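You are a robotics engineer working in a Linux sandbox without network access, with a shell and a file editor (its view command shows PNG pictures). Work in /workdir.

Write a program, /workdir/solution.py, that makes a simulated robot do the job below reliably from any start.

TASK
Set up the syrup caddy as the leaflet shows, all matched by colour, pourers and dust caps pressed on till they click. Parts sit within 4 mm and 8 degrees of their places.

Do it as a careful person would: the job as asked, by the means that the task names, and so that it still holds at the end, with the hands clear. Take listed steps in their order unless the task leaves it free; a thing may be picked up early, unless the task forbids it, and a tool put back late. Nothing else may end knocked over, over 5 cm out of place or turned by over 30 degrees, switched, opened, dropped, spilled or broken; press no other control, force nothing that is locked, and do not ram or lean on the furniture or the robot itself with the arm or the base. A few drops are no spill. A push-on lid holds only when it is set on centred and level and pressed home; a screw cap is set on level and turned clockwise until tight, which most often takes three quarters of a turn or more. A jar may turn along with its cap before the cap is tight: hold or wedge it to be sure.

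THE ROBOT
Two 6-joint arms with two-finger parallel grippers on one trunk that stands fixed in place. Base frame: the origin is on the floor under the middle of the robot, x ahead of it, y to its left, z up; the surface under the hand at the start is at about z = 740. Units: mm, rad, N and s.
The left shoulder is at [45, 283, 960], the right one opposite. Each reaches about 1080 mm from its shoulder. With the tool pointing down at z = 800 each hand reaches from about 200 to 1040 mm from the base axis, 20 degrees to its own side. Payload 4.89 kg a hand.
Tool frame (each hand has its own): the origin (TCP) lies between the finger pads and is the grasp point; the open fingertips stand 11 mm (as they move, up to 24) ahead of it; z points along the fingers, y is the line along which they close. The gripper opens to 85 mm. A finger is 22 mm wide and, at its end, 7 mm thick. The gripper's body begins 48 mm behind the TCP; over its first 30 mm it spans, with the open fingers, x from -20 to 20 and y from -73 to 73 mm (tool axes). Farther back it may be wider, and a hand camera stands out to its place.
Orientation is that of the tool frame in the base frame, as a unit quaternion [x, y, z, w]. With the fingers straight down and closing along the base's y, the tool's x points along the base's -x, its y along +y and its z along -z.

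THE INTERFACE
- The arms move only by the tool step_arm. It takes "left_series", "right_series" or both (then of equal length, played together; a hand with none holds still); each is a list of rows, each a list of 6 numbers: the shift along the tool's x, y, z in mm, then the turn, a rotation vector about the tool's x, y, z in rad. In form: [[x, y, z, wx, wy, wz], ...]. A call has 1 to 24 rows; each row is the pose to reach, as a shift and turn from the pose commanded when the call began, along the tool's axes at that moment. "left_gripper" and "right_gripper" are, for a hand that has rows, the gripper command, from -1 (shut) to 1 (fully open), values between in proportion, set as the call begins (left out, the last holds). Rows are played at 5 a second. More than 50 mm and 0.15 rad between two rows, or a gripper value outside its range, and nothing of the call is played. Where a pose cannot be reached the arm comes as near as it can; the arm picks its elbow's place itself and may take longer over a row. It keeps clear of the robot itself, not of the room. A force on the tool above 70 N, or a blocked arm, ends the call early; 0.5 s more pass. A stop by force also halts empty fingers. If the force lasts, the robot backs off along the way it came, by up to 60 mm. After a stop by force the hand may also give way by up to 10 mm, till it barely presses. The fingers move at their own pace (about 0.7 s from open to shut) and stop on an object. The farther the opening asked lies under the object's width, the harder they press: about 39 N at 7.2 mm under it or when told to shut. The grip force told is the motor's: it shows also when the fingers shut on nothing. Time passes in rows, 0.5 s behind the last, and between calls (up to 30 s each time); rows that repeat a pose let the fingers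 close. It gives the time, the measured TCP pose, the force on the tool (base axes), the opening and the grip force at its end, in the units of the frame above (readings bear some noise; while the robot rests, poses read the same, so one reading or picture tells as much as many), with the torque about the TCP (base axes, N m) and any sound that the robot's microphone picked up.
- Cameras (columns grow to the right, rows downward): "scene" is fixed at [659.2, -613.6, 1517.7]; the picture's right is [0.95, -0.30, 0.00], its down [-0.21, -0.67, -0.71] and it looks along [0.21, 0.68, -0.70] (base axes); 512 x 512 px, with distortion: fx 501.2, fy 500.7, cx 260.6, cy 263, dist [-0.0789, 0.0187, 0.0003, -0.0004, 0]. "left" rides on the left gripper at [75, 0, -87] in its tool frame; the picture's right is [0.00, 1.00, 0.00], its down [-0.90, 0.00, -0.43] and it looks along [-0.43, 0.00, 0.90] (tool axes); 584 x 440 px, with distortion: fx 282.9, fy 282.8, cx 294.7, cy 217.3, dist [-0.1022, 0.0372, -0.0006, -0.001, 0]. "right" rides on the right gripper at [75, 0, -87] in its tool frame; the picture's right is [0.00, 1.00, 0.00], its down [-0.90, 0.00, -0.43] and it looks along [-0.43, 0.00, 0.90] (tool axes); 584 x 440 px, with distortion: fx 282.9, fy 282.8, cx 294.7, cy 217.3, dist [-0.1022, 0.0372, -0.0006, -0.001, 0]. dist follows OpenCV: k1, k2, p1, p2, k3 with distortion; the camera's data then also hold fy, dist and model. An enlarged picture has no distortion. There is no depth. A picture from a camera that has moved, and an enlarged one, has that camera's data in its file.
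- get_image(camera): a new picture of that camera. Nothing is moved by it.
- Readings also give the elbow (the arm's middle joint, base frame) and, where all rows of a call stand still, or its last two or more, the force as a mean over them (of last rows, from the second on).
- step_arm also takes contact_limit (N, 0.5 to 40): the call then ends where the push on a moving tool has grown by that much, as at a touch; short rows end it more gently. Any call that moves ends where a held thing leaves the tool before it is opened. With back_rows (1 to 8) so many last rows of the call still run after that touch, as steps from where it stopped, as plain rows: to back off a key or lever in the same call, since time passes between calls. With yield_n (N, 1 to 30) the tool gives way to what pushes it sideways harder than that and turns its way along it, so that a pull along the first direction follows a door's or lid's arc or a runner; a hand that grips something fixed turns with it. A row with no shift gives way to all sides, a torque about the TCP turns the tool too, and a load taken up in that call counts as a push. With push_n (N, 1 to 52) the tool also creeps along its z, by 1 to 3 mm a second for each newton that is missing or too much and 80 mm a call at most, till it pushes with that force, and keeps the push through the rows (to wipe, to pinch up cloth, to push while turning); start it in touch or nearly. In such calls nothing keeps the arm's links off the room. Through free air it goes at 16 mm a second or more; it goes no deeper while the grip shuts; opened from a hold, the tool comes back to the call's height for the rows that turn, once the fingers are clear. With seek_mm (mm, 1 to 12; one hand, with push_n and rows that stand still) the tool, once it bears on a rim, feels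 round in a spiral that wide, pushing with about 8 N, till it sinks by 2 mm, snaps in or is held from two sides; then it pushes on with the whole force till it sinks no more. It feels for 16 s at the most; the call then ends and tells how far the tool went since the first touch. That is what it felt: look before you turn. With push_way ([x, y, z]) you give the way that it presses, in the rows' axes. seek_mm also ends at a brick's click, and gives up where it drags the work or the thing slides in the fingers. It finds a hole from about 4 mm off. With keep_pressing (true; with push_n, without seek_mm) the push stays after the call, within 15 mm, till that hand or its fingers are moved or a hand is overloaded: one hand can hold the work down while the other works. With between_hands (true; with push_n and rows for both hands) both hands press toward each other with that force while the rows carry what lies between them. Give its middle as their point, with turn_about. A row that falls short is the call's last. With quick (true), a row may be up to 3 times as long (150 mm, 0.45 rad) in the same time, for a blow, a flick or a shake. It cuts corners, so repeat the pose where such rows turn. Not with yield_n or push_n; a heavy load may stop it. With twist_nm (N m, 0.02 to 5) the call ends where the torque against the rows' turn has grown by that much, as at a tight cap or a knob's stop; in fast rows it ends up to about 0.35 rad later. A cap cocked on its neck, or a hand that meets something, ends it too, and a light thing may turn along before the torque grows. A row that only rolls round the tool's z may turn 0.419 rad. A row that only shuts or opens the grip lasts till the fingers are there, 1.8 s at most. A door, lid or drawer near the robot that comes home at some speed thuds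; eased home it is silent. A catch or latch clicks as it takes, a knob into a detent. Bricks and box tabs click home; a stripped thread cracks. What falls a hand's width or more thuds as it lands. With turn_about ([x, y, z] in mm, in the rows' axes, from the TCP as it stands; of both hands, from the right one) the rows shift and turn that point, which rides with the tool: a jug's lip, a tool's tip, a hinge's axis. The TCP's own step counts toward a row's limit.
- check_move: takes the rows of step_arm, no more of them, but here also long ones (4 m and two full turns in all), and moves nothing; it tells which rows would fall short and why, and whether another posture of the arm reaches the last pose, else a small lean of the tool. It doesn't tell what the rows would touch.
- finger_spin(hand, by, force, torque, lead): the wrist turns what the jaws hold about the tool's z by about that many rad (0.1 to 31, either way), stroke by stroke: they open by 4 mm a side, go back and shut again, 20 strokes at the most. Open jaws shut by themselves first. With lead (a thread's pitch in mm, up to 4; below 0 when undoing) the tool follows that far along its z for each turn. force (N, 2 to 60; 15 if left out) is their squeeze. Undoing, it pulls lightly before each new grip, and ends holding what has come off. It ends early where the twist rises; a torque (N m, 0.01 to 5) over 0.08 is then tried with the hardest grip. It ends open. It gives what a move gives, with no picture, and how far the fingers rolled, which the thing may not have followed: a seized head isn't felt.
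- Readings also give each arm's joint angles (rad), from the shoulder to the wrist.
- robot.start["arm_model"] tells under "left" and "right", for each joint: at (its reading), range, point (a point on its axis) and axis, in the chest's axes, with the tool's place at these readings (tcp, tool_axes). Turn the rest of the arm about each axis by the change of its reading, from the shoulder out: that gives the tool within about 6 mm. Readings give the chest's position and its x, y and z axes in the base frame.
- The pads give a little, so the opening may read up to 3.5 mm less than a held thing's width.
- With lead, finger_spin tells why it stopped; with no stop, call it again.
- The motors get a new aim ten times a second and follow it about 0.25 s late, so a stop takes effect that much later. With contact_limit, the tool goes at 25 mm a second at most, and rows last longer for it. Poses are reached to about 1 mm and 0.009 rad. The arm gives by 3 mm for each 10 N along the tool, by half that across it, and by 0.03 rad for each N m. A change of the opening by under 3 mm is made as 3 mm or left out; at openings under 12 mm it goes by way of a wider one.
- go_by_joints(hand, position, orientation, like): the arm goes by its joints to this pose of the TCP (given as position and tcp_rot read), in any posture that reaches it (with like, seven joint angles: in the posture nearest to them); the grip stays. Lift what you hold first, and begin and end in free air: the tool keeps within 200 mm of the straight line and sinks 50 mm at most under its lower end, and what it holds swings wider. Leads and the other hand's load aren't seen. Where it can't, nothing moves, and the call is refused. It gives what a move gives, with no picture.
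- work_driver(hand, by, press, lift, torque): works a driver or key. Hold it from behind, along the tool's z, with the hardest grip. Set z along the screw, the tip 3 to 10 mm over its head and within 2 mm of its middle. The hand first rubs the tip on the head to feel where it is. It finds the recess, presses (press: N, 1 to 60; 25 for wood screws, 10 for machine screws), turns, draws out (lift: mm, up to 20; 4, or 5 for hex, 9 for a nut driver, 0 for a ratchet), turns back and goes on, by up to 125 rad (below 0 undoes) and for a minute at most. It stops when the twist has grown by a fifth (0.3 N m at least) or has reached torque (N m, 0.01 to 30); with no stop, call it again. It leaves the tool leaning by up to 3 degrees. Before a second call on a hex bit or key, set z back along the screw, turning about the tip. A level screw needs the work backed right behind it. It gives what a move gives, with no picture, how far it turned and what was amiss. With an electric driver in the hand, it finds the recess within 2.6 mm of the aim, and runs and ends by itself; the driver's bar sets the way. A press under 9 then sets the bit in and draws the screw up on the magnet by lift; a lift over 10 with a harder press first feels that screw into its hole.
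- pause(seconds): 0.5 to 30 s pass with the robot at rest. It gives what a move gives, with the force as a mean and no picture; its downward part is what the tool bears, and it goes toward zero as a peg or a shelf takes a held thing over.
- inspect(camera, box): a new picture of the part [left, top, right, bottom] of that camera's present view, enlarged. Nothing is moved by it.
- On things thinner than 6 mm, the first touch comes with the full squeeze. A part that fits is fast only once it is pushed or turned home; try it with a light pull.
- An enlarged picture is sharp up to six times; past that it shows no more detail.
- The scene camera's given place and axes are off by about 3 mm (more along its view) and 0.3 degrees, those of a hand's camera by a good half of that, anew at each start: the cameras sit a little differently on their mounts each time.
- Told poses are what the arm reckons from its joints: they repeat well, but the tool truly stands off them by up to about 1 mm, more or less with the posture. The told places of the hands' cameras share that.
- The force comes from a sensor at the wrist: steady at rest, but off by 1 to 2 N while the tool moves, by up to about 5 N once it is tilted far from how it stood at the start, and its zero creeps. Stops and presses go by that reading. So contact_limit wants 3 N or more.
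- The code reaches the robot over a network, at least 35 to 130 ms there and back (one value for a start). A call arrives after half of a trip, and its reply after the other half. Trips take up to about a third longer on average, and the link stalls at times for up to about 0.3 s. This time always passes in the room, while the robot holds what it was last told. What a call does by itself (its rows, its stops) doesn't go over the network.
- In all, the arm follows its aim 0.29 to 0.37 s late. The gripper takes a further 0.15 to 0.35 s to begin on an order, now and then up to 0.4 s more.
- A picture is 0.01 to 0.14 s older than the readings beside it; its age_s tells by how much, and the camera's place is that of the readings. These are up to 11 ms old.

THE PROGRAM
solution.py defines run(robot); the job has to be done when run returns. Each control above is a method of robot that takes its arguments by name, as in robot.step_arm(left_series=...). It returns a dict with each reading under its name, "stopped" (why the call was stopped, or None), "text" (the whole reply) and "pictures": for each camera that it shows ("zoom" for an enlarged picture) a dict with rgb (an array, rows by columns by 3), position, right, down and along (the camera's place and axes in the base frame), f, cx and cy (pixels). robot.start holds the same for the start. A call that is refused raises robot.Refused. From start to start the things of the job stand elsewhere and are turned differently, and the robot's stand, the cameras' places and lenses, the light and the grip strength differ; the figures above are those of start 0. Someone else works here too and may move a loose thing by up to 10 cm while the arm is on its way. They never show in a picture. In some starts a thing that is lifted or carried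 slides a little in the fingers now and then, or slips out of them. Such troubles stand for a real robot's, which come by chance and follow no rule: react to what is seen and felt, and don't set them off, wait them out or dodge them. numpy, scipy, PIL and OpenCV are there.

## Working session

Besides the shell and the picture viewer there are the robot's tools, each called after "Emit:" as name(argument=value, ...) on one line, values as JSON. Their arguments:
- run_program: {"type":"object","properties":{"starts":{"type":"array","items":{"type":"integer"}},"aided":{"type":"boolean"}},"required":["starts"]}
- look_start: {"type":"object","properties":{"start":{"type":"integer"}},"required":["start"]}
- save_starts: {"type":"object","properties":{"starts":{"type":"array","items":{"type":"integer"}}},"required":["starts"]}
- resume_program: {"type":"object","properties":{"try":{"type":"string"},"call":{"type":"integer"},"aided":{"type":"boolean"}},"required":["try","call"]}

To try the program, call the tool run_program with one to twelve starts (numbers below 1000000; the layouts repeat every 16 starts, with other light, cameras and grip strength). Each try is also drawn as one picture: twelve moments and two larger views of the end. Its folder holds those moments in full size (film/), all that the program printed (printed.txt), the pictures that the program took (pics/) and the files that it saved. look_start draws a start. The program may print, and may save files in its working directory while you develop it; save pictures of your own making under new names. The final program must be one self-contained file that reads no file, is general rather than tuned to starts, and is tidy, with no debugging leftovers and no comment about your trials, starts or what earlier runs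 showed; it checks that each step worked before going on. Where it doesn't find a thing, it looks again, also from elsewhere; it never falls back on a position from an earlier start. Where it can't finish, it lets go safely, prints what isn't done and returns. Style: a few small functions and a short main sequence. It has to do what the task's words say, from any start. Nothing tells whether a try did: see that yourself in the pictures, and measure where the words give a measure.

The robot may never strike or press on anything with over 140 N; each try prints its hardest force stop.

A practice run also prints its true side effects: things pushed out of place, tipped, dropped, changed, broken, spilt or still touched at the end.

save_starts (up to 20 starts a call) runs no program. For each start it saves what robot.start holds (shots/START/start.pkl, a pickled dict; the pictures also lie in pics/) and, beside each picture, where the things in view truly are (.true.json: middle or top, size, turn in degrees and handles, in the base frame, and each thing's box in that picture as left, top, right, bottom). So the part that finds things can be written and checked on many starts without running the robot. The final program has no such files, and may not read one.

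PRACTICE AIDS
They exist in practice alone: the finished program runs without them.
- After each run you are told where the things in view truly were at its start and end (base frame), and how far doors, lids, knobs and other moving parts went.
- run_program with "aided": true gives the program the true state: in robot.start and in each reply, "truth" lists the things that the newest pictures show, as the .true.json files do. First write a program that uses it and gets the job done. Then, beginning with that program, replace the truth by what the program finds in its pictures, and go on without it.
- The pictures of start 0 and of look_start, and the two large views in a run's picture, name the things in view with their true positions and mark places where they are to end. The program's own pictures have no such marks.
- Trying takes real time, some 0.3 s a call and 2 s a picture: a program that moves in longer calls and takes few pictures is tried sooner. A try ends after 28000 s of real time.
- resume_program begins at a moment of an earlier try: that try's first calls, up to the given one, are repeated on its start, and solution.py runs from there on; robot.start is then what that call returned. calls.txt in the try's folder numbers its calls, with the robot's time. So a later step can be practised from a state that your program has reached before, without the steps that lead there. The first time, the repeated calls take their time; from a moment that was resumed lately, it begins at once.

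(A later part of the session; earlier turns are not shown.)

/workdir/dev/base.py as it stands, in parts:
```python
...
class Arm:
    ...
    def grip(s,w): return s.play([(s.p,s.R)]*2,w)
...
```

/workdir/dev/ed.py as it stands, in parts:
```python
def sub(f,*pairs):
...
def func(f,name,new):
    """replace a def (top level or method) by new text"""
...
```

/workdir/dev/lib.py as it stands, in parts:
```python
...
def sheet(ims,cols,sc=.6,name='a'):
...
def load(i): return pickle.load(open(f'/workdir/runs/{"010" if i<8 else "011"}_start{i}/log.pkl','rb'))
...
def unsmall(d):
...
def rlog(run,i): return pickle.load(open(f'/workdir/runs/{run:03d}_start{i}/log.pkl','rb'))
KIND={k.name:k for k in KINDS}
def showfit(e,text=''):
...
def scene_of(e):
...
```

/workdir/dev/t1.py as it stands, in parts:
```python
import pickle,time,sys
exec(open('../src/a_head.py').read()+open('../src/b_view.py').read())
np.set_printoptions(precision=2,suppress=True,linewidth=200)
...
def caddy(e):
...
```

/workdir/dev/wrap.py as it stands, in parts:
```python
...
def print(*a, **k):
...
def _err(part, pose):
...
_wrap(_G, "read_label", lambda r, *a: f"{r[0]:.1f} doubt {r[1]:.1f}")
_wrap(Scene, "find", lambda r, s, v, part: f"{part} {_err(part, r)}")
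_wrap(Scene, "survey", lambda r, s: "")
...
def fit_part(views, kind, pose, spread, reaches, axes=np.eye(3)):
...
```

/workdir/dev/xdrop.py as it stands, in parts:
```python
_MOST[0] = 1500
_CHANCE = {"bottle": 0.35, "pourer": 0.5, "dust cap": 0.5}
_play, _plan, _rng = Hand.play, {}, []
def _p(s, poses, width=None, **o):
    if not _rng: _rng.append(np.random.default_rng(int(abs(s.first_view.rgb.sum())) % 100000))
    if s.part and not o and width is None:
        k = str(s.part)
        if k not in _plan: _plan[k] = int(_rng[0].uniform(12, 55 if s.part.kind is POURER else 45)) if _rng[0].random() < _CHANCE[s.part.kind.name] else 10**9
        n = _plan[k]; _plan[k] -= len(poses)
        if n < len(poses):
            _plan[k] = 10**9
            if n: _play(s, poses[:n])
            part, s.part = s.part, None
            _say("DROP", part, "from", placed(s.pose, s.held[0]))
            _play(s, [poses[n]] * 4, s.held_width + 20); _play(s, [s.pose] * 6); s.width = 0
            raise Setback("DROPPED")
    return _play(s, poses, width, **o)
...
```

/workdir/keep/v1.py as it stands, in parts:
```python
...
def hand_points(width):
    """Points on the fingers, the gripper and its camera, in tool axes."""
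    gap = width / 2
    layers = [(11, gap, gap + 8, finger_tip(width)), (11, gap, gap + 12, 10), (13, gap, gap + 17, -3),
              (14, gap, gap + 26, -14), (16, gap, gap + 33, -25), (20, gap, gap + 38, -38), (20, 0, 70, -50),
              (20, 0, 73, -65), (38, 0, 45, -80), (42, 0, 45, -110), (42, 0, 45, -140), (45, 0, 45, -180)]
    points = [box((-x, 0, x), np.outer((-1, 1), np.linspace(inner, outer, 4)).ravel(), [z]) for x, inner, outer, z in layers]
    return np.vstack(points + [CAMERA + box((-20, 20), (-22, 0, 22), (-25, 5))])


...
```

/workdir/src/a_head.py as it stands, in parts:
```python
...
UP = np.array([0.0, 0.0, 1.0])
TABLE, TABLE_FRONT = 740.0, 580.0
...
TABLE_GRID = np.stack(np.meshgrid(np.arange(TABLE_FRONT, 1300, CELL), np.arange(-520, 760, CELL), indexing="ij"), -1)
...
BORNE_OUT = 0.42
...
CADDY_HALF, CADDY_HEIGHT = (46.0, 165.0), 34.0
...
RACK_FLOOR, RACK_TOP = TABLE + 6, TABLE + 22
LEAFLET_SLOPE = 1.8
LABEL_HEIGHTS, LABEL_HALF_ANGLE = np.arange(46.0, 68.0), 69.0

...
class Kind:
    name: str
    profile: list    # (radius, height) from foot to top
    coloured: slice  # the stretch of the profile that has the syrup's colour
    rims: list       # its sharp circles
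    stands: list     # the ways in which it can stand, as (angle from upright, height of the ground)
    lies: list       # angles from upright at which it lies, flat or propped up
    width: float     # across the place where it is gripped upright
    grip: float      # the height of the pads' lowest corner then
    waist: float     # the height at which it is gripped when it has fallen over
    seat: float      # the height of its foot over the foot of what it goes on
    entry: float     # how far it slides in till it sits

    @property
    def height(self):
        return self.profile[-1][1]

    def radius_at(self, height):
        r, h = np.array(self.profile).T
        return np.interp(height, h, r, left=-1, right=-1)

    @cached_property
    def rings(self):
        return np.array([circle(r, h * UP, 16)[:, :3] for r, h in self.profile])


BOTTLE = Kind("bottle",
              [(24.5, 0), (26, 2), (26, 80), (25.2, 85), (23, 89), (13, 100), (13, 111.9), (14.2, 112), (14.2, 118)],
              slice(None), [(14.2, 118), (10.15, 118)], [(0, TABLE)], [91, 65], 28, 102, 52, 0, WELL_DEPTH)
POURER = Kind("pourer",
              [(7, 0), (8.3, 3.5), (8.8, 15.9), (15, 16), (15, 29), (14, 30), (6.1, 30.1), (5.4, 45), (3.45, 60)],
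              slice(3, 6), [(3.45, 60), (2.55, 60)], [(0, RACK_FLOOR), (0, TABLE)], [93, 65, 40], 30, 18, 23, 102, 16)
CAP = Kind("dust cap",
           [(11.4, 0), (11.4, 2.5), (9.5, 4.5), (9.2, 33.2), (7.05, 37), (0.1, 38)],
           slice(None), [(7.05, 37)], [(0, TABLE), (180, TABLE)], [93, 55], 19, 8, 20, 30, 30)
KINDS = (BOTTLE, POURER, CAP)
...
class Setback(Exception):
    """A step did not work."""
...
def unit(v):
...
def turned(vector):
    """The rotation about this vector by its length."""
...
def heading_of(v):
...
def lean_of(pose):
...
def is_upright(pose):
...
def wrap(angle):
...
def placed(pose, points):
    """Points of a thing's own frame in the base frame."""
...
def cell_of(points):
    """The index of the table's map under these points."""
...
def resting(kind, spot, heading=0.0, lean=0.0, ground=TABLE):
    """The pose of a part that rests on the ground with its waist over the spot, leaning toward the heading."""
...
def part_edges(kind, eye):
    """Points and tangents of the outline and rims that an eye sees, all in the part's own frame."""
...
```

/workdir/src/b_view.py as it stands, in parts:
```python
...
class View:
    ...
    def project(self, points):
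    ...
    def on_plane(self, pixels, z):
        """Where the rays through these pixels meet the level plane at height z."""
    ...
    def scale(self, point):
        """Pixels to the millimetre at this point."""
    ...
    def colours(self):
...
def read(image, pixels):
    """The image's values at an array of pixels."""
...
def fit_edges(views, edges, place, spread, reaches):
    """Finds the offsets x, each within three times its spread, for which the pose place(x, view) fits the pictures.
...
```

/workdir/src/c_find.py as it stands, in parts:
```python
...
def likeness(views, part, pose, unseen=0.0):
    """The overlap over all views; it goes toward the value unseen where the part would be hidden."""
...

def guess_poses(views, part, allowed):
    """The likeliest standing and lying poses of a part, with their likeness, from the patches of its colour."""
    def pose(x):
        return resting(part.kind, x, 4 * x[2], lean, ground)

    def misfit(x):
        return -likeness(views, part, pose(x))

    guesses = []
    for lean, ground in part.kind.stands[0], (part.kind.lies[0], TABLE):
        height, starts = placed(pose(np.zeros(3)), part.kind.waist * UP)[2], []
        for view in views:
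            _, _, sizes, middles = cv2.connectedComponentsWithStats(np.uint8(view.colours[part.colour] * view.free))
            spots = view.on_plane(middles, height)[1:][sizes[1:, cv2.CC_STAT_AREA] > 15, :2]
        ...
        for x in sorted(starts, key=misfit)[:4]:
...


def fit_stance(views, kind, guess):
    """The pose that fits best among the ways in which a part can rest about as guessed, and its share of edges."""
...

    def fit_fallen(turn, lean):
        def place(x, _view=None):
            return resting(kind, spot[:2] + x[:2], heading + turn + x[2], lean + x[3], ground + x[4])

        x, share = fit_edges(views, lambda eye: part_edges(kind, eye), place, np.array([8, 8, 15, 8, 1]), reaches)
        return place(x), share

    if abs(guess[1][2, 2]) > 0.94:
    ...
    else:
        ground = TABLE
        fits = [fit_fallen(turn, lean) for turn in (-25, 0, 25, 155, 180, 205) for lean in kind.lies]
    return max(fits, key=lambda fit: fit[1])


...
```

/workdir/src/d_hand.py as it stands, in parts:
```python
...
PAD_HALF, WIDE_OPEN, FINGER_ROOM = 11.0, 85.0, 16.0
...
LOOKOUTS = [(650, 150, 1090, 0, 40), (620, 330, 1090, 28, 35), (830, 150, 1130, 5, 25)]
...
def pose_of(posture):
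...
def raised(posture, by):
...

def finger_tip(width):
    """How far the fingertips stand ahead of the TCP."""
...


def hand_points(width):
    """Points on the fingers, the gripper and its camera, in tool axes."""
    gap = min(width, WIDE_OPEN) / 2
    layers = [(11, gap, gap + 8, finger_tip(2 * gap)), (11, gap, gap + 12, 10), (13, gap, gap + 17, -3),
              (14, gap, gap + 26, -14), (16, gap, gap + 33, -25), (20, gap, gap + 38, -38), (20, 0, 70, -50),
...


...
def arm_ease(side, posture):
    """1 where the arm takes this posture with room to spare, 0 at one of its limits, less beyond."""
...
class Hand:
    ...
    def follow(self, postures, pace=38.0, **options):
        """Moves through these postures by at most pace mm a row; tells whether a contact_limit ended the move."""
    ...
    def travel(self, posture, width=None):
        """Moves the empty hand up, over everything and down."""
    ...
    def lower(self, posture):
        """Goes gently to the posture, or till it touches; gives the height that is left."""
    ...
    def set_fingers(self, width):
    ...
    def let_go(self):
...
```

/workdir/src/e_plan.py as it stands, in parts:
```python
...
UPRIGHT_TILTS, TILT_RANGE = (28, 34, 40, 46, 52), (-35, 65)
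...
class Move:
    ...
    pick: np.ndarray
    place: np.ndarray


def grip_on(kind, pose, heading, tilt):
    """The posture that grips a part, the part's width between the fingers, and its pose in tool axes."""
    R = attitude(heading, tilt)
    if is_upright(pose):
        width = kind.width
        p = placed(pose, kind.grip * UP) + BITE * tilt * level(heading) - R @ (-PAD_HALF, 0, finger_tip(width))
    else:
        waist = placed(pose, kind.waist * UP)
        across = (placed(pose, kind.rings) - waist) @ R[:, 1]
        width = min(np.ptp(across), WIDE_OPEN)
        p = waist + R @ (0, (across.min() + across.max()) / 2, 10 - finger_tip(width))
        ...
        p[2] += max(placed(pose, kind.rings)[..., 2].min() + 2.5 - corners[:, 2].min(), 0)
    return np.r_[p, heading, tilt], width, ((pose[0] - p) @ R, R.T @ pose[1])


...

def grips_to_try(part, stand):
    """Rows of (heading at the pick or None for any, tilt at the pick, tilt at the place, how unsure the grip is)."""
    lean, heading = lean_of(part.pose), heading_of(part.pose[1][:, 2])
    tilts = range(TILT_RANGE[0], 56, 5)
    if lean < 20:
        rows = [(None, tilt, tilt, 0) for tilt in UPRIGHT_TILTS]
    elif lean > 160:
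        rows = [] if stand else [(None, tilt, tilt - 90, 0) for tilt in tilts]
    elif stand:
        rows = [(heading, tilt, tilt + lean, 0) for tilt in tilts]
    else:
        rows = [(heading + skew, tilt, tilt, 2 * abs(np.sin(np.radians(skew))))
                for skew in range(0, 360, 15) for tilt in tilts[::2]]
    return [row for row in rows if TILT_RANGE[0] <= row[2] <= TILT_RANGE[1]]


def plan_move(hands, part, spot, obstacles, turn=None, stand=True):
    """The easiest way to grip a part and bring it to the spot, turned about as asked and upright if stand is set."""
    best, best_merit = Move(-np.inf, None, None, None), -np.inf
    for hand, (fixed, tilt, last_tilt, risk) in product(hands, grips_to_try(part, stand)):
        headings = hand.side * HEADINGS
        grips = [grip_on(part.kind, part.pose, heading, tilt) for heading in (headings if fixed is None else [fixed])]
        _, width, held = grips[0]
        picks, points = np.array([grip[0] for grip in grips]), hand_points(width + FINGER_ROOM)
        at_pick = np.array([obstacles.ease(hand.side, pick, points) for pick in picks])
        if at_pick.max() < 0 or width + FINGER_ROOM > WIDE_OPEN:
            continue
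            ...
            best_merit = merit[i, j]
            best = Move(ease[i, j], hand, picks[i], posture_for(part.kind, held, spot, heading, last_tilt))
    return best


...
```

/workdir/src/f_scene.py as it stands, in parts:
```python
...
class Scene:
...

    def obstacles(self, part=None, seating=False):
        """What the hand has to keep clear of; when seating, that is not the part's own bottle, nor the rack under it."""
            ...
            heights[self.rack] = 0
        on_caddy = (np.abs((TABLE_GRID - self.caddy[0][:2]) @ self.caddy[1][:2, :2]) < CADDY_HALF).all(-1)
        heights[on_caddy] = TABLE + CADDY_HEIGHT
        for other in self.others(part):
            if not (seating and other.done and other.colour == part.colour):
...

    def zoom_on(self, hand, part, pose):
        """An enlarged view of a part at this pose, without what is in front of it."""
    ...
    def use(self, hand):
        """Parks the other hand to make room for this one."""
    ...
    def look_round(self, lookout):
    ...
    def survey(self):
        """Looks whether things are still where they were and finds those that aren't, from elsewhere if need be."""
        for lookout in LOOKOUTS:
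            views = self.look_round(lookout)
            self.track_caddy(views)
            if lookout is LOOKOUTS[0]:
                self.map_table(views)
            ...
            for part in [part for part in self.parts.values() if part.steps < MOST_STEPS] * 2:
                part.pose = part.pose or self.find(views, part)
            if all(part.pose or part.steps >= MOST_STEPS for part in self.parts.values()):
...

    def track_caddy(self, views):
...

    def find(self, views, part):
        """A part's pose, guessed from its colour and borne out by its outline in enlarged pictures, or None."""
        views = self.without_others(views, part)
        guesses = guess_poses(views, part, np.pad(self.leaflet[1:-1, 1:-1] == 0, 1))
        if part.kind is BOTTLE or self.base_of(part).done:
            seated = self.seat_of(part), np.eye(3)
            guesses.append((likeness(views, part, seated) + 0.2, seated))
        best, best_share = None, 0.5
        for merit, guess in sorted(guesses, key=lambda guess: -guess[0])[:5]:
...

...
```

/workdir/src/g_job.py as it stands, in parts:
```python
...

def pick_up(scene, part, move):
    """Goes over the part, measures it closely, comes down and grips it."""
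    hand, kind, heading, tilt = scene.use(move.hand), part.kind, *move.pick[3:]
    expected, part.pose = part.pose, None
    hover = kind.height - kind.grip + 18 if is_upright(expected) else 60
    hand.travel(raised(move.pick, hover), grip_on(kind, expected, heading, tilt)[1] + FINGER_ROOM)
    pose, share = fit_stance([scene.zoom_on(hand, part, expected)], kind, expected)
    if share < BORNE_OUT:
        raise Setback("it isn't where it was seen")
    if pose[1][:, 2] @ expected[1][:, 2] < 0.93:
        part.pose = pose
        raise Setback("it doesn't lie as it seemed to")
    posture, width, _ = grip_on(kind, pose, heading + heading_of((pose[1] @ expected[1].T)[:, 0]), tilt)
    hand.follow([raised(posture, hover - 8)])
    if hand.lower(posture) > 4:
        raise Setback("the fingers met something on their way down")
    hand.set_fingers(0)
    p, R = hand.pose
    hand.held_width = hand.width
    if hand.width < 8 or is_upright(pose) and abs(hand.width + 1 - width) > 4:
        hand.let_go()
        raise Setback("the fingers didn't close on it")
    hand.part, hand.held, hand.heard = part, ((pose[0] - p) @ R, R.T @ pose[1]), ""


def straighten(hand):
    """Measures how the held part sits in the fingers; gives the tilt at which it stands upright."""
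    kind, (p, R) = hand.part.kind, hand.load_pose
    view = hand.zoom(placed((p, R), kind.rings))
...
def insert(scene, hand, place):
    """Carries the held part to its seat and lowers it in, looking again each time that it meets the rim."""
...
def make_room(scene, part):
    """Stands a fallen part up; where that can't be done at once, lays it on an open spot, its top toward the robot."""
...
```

```bash
cd /workdir && python3 - <<'E'
import sys;sys.path.insert(0,'dev')
from ed import *
sub('c_find.py','''        def place(x, _view=None):
            return resting(kind, spot[:2] + x[:2], heading + turn + x[2], lean + x[3], ground + x[4])

        x, share = fit_edges(views, lambda eye: part_edges(kind, eye), place, np.array([8, 8, 15, 8, 1]), reaches)
        return place(x), share
''','''        def place(x, view=views[0]):
            p, R = resting(kind, spot[:2] + x[:2], heading + turn + x[2], lean + x[3], ground + x[4])
            return p + x[5:] * (view is not views[0]), R  # two cameras never quite agree

        x, share = fit_edges(views, lambda eye: part_edges(kind, eye), place, np.array([8, 8, 15, 8, 1, 1, 1, 1]), reaches)
        return place(x), share
''','''        ground = TABLE
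''','''        ground = min(GROUNDS, key=lambda z: abs(z - placed(guess, kind.rings)[..., 2].min()))
''')
func('c_find.py','guess_poses','''
def guess_poses(views, part, grounds):
    """The likeliest standing and lying poses of a part, with their likeness, from the patches of its colour.

    grounds has, for each height at which the part can rest, the cells of the table's map where it can.
    """
    def pose(x):
        return resting(part.kind, x, 4 * x[2], lean, ground)

    def misfit(x):
        return -likeness(views, part, pose(x))

    guesses = []
    for lean, ground in [part.kind.stands[0]] + [(part.kind.lies[0], ground) for ground in grounds]:
        allowed, height, starts = grounds.get(ground, grounds[TABLE]), placed(pose(np.zeros(3)), part.kind.waist * UP)[2], []
        for view in views:
            _, _, sizes, middles = cv2.connectedComponentsWithStats(np.uint8(view.colours[part.colour] * view.free))
            spots = view.on_plane(middles, height)[1:][sizes[1:, cv2.CC_STAT_AREA] > 15, :2]
            starts += [min((np.r_[spot, heading / 4] for heading in range(0, 360 if lean else 1, 30)), key=misfit)
                       for spot in spots if allowed[cell_of(spot)]]
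        for x in sorted(starts, key=misfit)[:4]:
            simplex = x + np.vstack([np.zeros(3), 5 * np.eye(3)])
            best = minimize(misfit, x, method="Nelder-Mead", options={"initial_simplex": simplex, "maxfev": 50})
            middle = placed(pose(best.x), part.kind.waist * UP)
            if allowed[cell_of(middle)]:
                guesses.append((0.1 * (lean == 0) - best.fun, pose(best.x)))
    return [(merit, guess) for merit, guess in guesses
            if not any(other > merit and np.linalg.norm(better[0] - guess[0]) < 4 for other, better in guesses)]
''')
sub('a_head.py','LEAFLET_SLOPE = 1.8\n','GROUNDS = (TABLE, RACK_TOP, TABLE + CADDY_HEIGHT)\nLEAFLET_SLOPE = 1.8\n',
'''    seat: float ''','''    slack: float     # how far from there it may be gripped then
    seat: float ''','28, 102, 52, 0,','28, 102, 52, 24, 0,','30, 18, 23, 102','30, 18, 23, 0, 102','19, 8, 20, 30, 30','19, 8, 20, 0, 30, 30')
sub('f_scene.py','''        on_caddy = (np.abs((TABLE_GRID - self.caddy[0][:2]) @ self.caddy[1][:2, :2]) < CADDY_HALF).all(-1)
        heights[on_caddy] = TABLE + CADDY_HEIGHT
''','''        heights[self.on_caddy()] = TABLE + CADDY_HEIGHT
''','''    def obstacles(self''','''    def on_caddy(self):
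        return (np.abs((TABLE_GRID - self.caddy[0][:2]) @ self.caddy[1][:2, :2]) < CADDY_HALF).all(-1)

    def obstacles(self''',
'''        guesses = guess_poses(views, part, np.pad(self.leaflet[1:-1, 1:-1] == 0, 1))
''','''        on_table = np.pad(self.leaflet[1:-1, 1:-1] == 0, 1) & ~self.on_caddy()
        guesses = guess_poses(views, part, dict(zip(GROUNDS, (on_table, self.rack, self.on_caddy()))))
''')
sub('e_plan.py','''    place: np.ndarray
''','''    place: np.ndarray
    width: float
''','def grip_on(kind, pose, heading, tilt):','def grip_on(kind, pose, heading, tilt, shift):',
'waist = placed(pose, kind.waist * UP)\n        across','waist = placed(pose, (kind.waist + shift) * UP)\n        across',
'Move(-np.inf, None, None, None)','Move(-np.inf, None, None, None, None)',
'(fixed, tilt, last_tilt, risk)','(fixed, tilt, last_tilt, shift, risk)','grip_on(part.kind, part.pose, heading, tilt) for','grip_on(part.kind, part.pose, heading, tilt, shift) for',
'spot, heading, last_tilt))\n    return best','spot, heading, last_tilt), width)\n    return best')
func('e_plan.py','grips_to_try','''
def grips_to_try(part, stand):
    """Rows of (heading at the pick or None for any, tilt at the pick, tilt at the place, shift along the part, risk)."""
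    lean, heading = lean_of(part.pose), heading_of(part.pose[1][:, 2])
    tilts = range(TILT_RANGE[0], 56, 5)
    if lean < 20:
        rows = [(None, tilt, tilt, 0, 0) for tilt in UPRIGHT_TILTS]
    elif lean > 160:
        rows = [] if stand else [(None, tilt, tilt - 90, 0, 0) for tilt in tilts]
    elif stand:
        rows = [(heading, tilt, tilt + lean, 0, 0) for tilt in tilts]
    else:
        rows = [(heading + skew, tilt, tilt, shift, 2 * abs(np.sin(np.radians(skew))) + 0.02 * abs(shift))
                for skew, tilt, shift in product(range(0, 360, 15), tilts[::2], {0, part.kind.slack, -part.kind.slack})]
    return [row for row in rows if TILT_RANGE[0] <= row[2] <= TILT_RANGE[1]]
''')
func('g_job.py','pick_up','''
def pick_up(scene, part, move):
    """Goes over the part, measures it closely, comes down and grips it."""
    hand, kind = scene.use(move.hand), part.kind
    expected, part.pose = part.pose, None
    hover = kind.height - kind.grip + 18 if is_upright(expected) else 60
    hand.travel(raised(move.pick, hover), move.width + FINGER_ROOM)
    pose, share = fit_stance([scene.zoom_on(hand, part, expected)], kind, expected)
    if share < BORNE_OUT:
        raise Setback("it isn't where it was seen")
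    if pose[1][:, 2] @ expected[1][:, 2] < 0.97:
        part.pose = pose
        raise Setback("it doesn't lie as it seemed to")
    turn = heading_of((pose[1] @ expected[1].T)[:, 0])
    offset = turned(turn * UP) @ (move.pick[:3] - placed(expected, kind.waist * UP))
    posture = np.r_[placed(pose, kind.waist * UP) + offset, move.pick[3] + turn, move.pick[4]]
    hand.follow([raised(posture, hover - 8)])
    if hand.lower(posture) > 4:
        raise Setback("the fingers met something on their way down")
    hand.set_fingers(0)
    p, R = hand.pose
    hand.held_width = hand.width
    if hand.width < 8 or is_upright(pose) and abs(hand.width + 1 - move.width) > 4:
        hand.held_width = move.width
        hand.let_go()
        raise Setback("the fingers didn't close on it")
    hand.part, hand.held, hand.heard = part, ((pose[0] - p) @ R, R.T @ pose[1]), ""
''')
sub('../dev/xdrop.py','int(_rng[0].uniform(12, 55 if s.part.kind is POURER else 45))','int(_rng[0].uniform(1, 9))','"bottle": 0.35, "pourer": 0.5, "dust cap": 0.5','"bottle": 0.3, "pourer": 1, "dust cap": 0.3')
E
cat > dev/t25.py <<'E'
exec(open('/workdir/dev/lib.py').read())
L=[e for e in rlog(23,40) if e['tag']=='map'];s=scene_of(L[5])
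print(make_room(s,s.parts[BOTTLE,'red']))
E
python3 dev/t25.py; python3 dev/t24.py 23/37#47 23/39#58 23/40#53 22/34#48;dev/build.sh dev/wrap.py dev/xdrop.py
```

```text
Move(ease=-inf, hand=None, pick=None, place=None, width=None)
23/37#47 [794.89  34.6  754.05] 94.23335972727159 0.4069400630914827 6.373198986053467
23/39#58 [848.53  36.48 754.92] 92.3737090015782 0.5146579804560261 5.8988659381866455
23/40#53 [ 777.61 -193.2   753.83] 92.7866352584645 0.632258064516129 6.45083475112915
22/34#48 [816.06  43.52 766.68] 38.388340940386165 0.7849462365591398 2.052809476852417
1363 solution.py
```

View /workdir/pics/a.png

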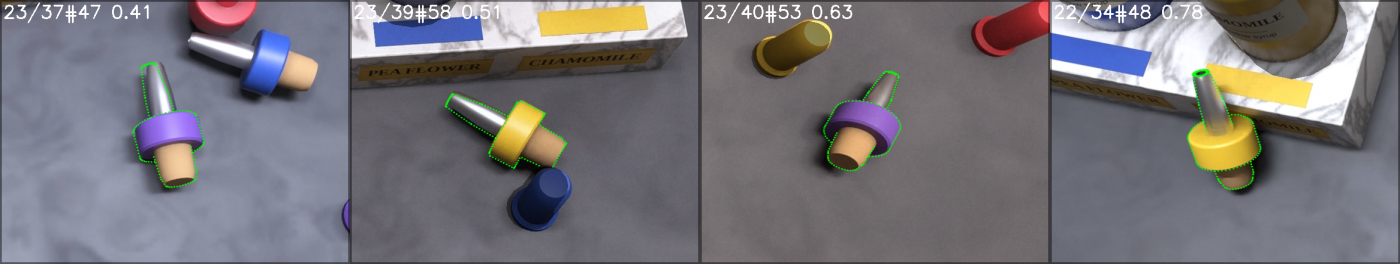

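```bash
cd /workdir && cat > dev/t26.py <<'E'
exec(open('/workdir/dev/lib.py').read())
ims=[]
for a in sys.argv[1:]:
    r,rest=a.split('/');s,i=rest.split('#');e=rlog(int(r),int(s))[int(i)]
    for v in [e['view']]+e.get('views',[]):
        f=dict(e,view=v);f['fit']=fit_stance([unsmall(v)],KIND[e['kind']],e['guess'])
        print(a,placed(f['fit'][0],KIND[e['kind']].height/2*UP),lean_of(f['fit'][0]).round(1),heading_of(f['fit'][0][1][:,2]).round(1),round(f['fit'][1],2),unsmall(v).scale(f['fit'][0][0]).round(1));ims.append(showfit(f,a))
sheet(ims,min(len(ims),3),.8)
E
python3 dev/t26.py 23/37#47 23/39#58 23/40#53
```

```text
23/37#47 [793.63  35.12 759.93] 60.8 17.8 0.47 3.5
23/37#47 [796.01  34.05 754.58] 91.6 8.7 0.51 3.5
23/39#58 [848.3   36.63 754.37] 92.9 60.1 0.38 3.4
23/39#58 [847.47  37.63 755.58] 91.4 59.6 0.56 3.4
23/40#53 [ 777.14 -192.27  754.87] 94.0 -37.2 0.69 3.2
23/40#53 [ 779.32 -193.17  754.22] 91.6 -36.5 0.57 3.7
```

View /workdir/pics/a.png

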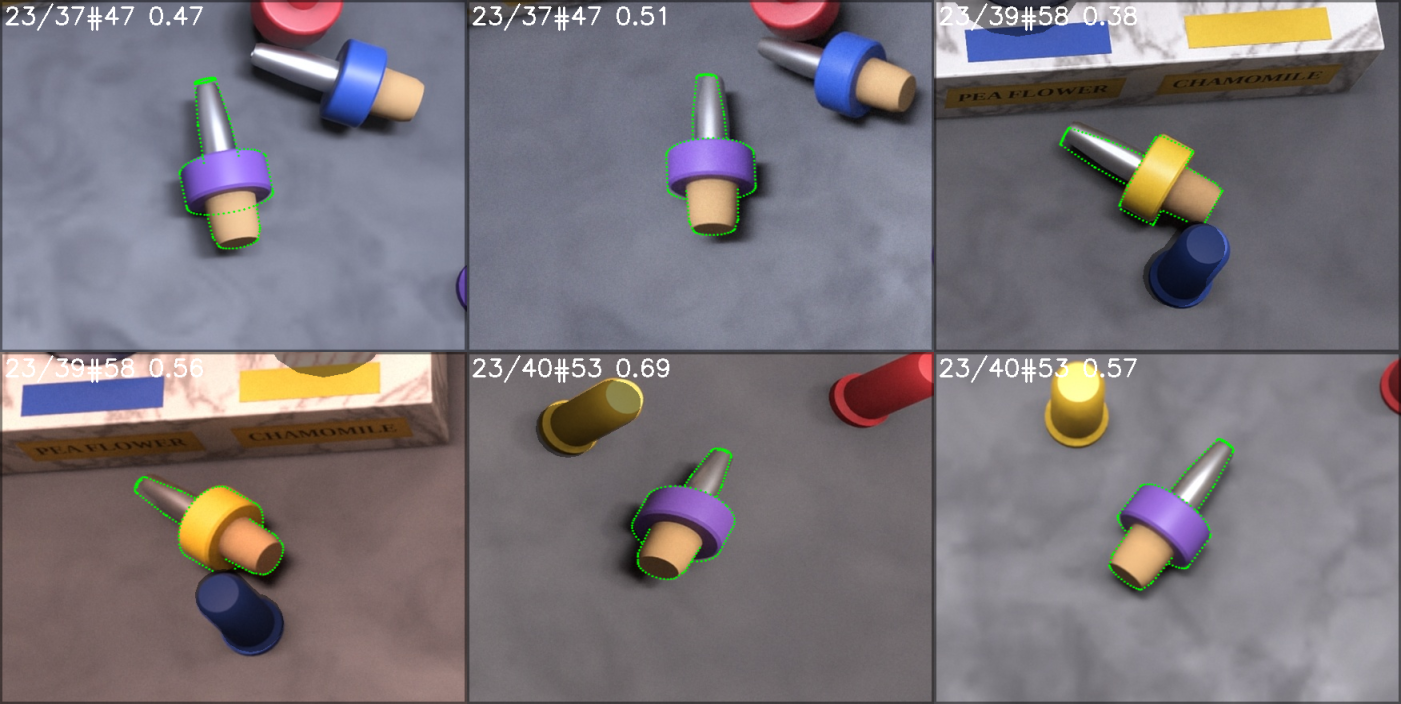

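```bash
cd /workdir && cat > dev/t27.py <<'E'
exec(open('/workdir/dev/lib.py').read())
E=[]
for r,ss in ((22,(32,33,35)),(23,(34,36,37,38,39,40))):
    for s in ss:
        for i,e in enumerate(rlog(r,s)):
            if e['tag']=='stance' and e['kind']=='pourer' and 85<lean_of(e['fit'][0])<100:
                v=unsmall(e['view']);d=np.linalg.norm(v.p-e['fit'][0][0])
                if d<260 and e['fit'][1]>.5: E.append((abs(unit(v.p-placed(e['fit'][0],23*UP))@e['fit'][0][1][:,2]),r,s,i,e))
E.sort(key=lambda x:x[0]);ims=[]
for c,r,s,i,e in E[:4]:
    v=unsmall(e['view']);p,R=e['fit'][0];side=unit(np.cross(R[:,2],v.p-p))
    H,X=np.meshgrid(np.arange(-4,64,.1),np.arange(-18,18,.1));P=p+H[...,None]*R[:,2]+X[...,None]*side
    im=np.uint8(np.clip(255*(read(v.rgb,v.project(P))/255)**.6,0,255))[:,:,::-1].copy()
    for sg in(-1,1): cv2.polylines(im,[np.int32([((h+4)*10,(sg*r_+18)*10) for r_,h in POURER.profile])],False,(0,255,0),1)
    ims.append(im);print(round(c,2),r,s,i,e['fit'][1])
cv2.imwrite('pics/a.png',np.vstack([np.hstack(ims[:2]),np.hstack(ims[2:])]))
pickle.dump([x[4] for x in E],open('/tmp/lying.pkl','wb'));print(len(E))
E
python3 dev/t27.py
```

```text
0.1 22 35 55 0.7409638554216867
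0.21 23 38 73 0.7724867724867724
0.35 23 36 111 0.689873417721519
0.5 23 37 68 0.7096774193548387
20
```

View /workdir/pics/a.png

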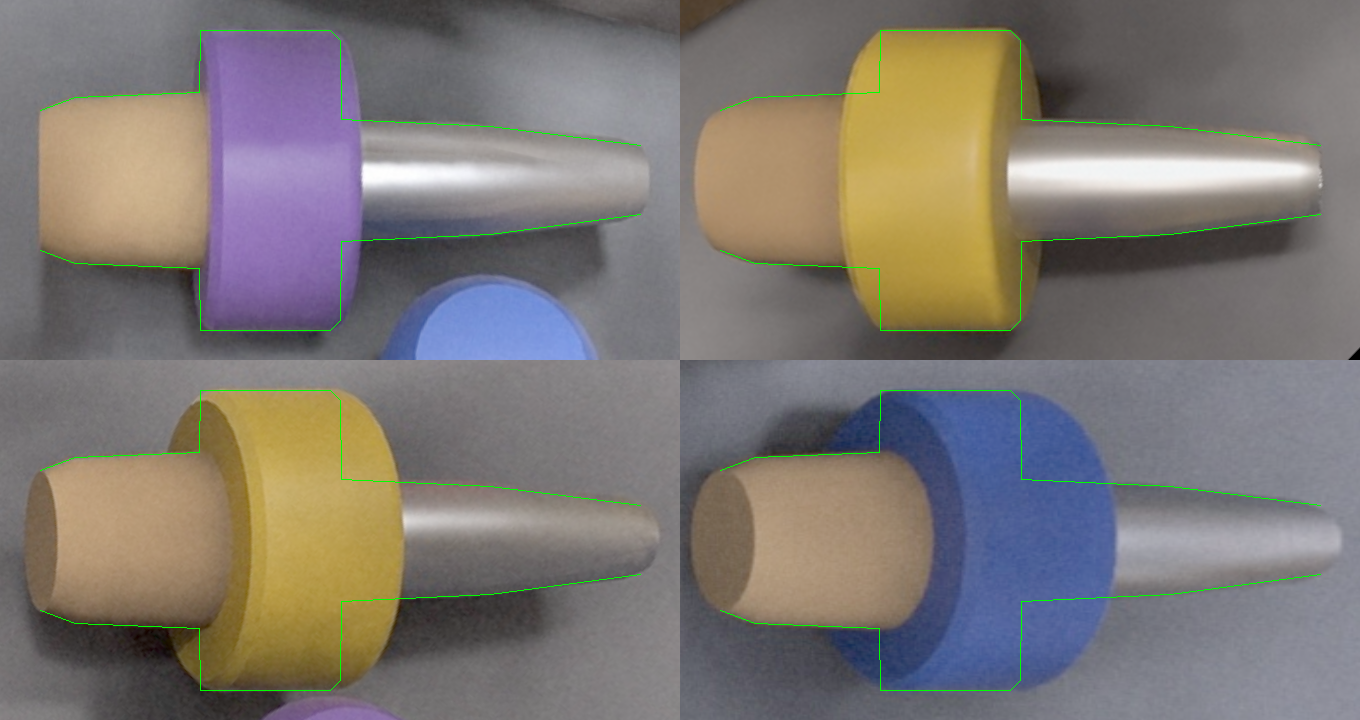

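```bash
cd /workdir && cat > dev/t28.py <<'E'
exec(open('/workdir/dev/lib.py').read())
E=pickle.load(open('/tmp/lying.pkl','rb'))
S=[e for s in (17,19,23) for e in rlog(21,s) if e['tag'] in('stance','fit') and e['kind']=='pourer']
V=[[unsmall(e['view']) for e in X] for X in (E,S)]
base=[(7,0),(8.3,3.5),(8.8,15.9)]
for name,rest in {'old':[(15,16),(15,29),(14,30),(6.1,30.1),(5.4,45),(3.45,60)],
 'cham':[(14,16),(15,17),(15,29),(14,30),(6.1,30.1),(5.4,45),(3.45,60)],
 'cham+sp':[(14,16),(15,17),(15,29),(14,30),(6.1,30.1),(5.4,46),(4.2,57),(3.45,60)],
 'c2':[(14.2,16),(15,17),(15,28.5),(13.8,30),(6.1,30.1),(5.4,46),(4.2,57),(3.45,60)],
 'c3':[(14,16),(15,17),(15,28),(14.5,29.4),(13,30),(6.1,30.1),(5.4,46),(4.2,57),(3.45,60)]}.items():
    K=copy(POURER);K.profile=base+rest;K.__dict__.pop('rings',None);out=[]
    for X,Vs in zip((E,S),V):
        f=[fit_part([v],K,e['fit'][0],(1,1,.5,1,1,1),(1,.5,.3)) for e,v in zip(X,Vs)]
        out+= [np.mean([a[1] for a in f]),np.min([a[1] for a in f]),np.mean([a[0][0]-e['fit'][0][0] for a,e in zip(f,X)],0)]
    print(name,*[np.round(o,2) for o in out])
L=[e for e in rlog(23,40) if e['tag']=='map'];s=scene_of(L[5])
part=s.parts[BOTTLE,'red'];ob=s.obstacles(part);h=heading_of(part.pose[1][:,2])
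for tilt in (-35,-25,-15,-5,5):
        q,w,_=grip_on(BOTTLE,part.pose,h,tilt,24);P=placed(pose_of(q),hand_points(w+16));d=ob.grown[0][cell_of(P)]-P[:,2]
        print(q,'w %.0f arm %.2f rise %.0f'%(w,arm_ease(1,q),d.max()),hand_points(w+16)[d.argmax()],P[d.argmax()])
E
python3 dev/t28.py
```

```text
old 0.7 0.63 [ 0.03  0.03 -0.01] 0.68 0.3 [ 0.08  0.03 -0.05]
cham 0.78 0.71 [-0.18  0.04  0.24] 0.67 0.3 [-0.01  0.05  0.01]
cham+sp 0.83 0.73 [-0.18  0.04  0.23] 0.69 0.24 [-0.03  0.03  0.  ]
c2 0.82 0.72 [-0.4   0.08  0.46] 0.69 0.24 [0.02 0.03 0.23]
c3 0.82 0.74 [-0.42  0.06  0.52] 0.7 0.24 [0.04 0.02 0.4 ]
[787.93 298.84 774.99  89.42 -35.  ] w 52 arm 0.17 rise 1 [-11.  46.  10.] [833.78 283.64 773.11]
[787.92 297.23 775.92  89.42 -25.  ] w 52 arm 0.67 rise 2 [-11.  46.  10.] [833.77 282.57 771.51]
[787.9  295.47 776.56  89.42 -15.  ] w 52 arm 1.00 rise 4 [-11.  46.  10.] [833.77 281.8  769.75]
[787.88 293.63 776.89  89.42  -5.  ] w 52 arm 1.00 rise 6 [-11.  46.  10.] [833.76 281.34 767.88]
[787.86 291.76 776.89  89.42   5.  ] w 52 arm 1.00 rise 22 [-20.  72. -38.] [859.63 267.8  813.  ]
```

```bash
cd /workdir && python3 - <<'E'
import sys;sys.path.insert(0,'dev')
from ed import *
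sub('a_head.py','''[(7, 0), (8.3, 3.5), (8.8, 15.9), (15, 16), (15, 29), (14, 30), (6.1, 30.1), (5.4, 45), (3.45, 60)],
              slice(3, 6),''','''[(7, 0), (8.3, 3.5), (8.8, 15.9), (14, 16), (15, 17), (15, 29), (14, 30),
               (6.1, 30.1), (5.4, 46), (4.2, 57), (3.45, 60)],
              slice(3, 7),''')
sub('e_plan.py','    width: float\n','    opening: float\n',
'''        _, width, held = grips[0]
        picks, points = np.array([grip[0] for grip in grips]), hand_points(width + FINGER_ROOM)
''','''        _, opening, held = grips[0]
        picks, points = np.array([grip[0] for grip in grips]), hand_points(opening)
''','width + FINGER_ROOM > WIDE_OPEN','opening >= WIDE_OPEN','last_tilt), width)','last_tilt), opening)',
'''the part's width between the fingers, and its pose''','''the opening with which the fingers come, and the part's pose''',
'        width = kind.width\n','        width, room = kind.width, FINGER_ROOM\n','width = min(np.ptp(across), WIDE_OPEN)','width, room = min(np.ptp(across), WIDE_OPEN), FINGER_ROOM / 2',
'heading, tilt], width, ((pose','heading, tilt], min(width + room, WIDE_OPEN), ((pose')
sub('d_hand.py','gap = min(width, WIDE_OPEN) / 2\n    layers','gap = width / 2\n    layers','finger_tip(2 * gap)','finger_tip(width)')
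sub('g_job.py','move.width + FINGER_ROOM)','move.opening)','''hand.width + 1 - move.width) > 4:
        hand.held_width = move.width
        hand.let_go()
''','''hand.width + 1 - kind.width) > 4:
        hand.set_fingers(move.opening)
''','''    hand.held_width = hand.width
    if hand.width < 8''','''    if hand.width < 8''','''    hand.part, hand.held, hand.heard = part, ((pose[0] - p) @ R, R.T @ pose[1]), ""''',
'''    hand.part, hand.held, hand.held_width, hand.heard = part, ((pose[0] - p) @ R, R.T @ pose[1]), hand.width, ""''')
sub('f_scene.py','''        for lookout in LOOKOUTS:
            views = self.look_round(lookout)
            self.track_caddy(views)
            if lookout is''','''        for lookout, least_share in zip(2 * LOOKOUTS, (0.5, 0.5, 0.45, 0.35)):
            views = self.look_round(lookout)
            self.track_caddy(views)
            if lookout is''','self.find(views, part)','self.find(views, part, least_share)','def find(self, views, part):','def find(self, views, part, least_share):','best, best_share = None, 0.5','best, best_share = None, least_share')
sub('../dev/wrap.py','lambda r, s, v, part: f"{part} {_err(part, r)}"','lambda r, s, v, part, least: f"{part} {_err(part, r)}"')
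E
python3 dev/t25.py;dev/build.sh dev/wrap.py dev/xdrop.py
```

```text
Move(ease=np.float64(0.2), hand=<__main__.FakeHand object at 0x7f4958fe78c0>, pick=array([778.96, 292.03, 772.07, 104.42, -15.  ]), place=array([692.74, 241.3 , 771.92, 101.  , -15.  ]), opening=np.float64(78.93512107079876))
1362 solution.py
```

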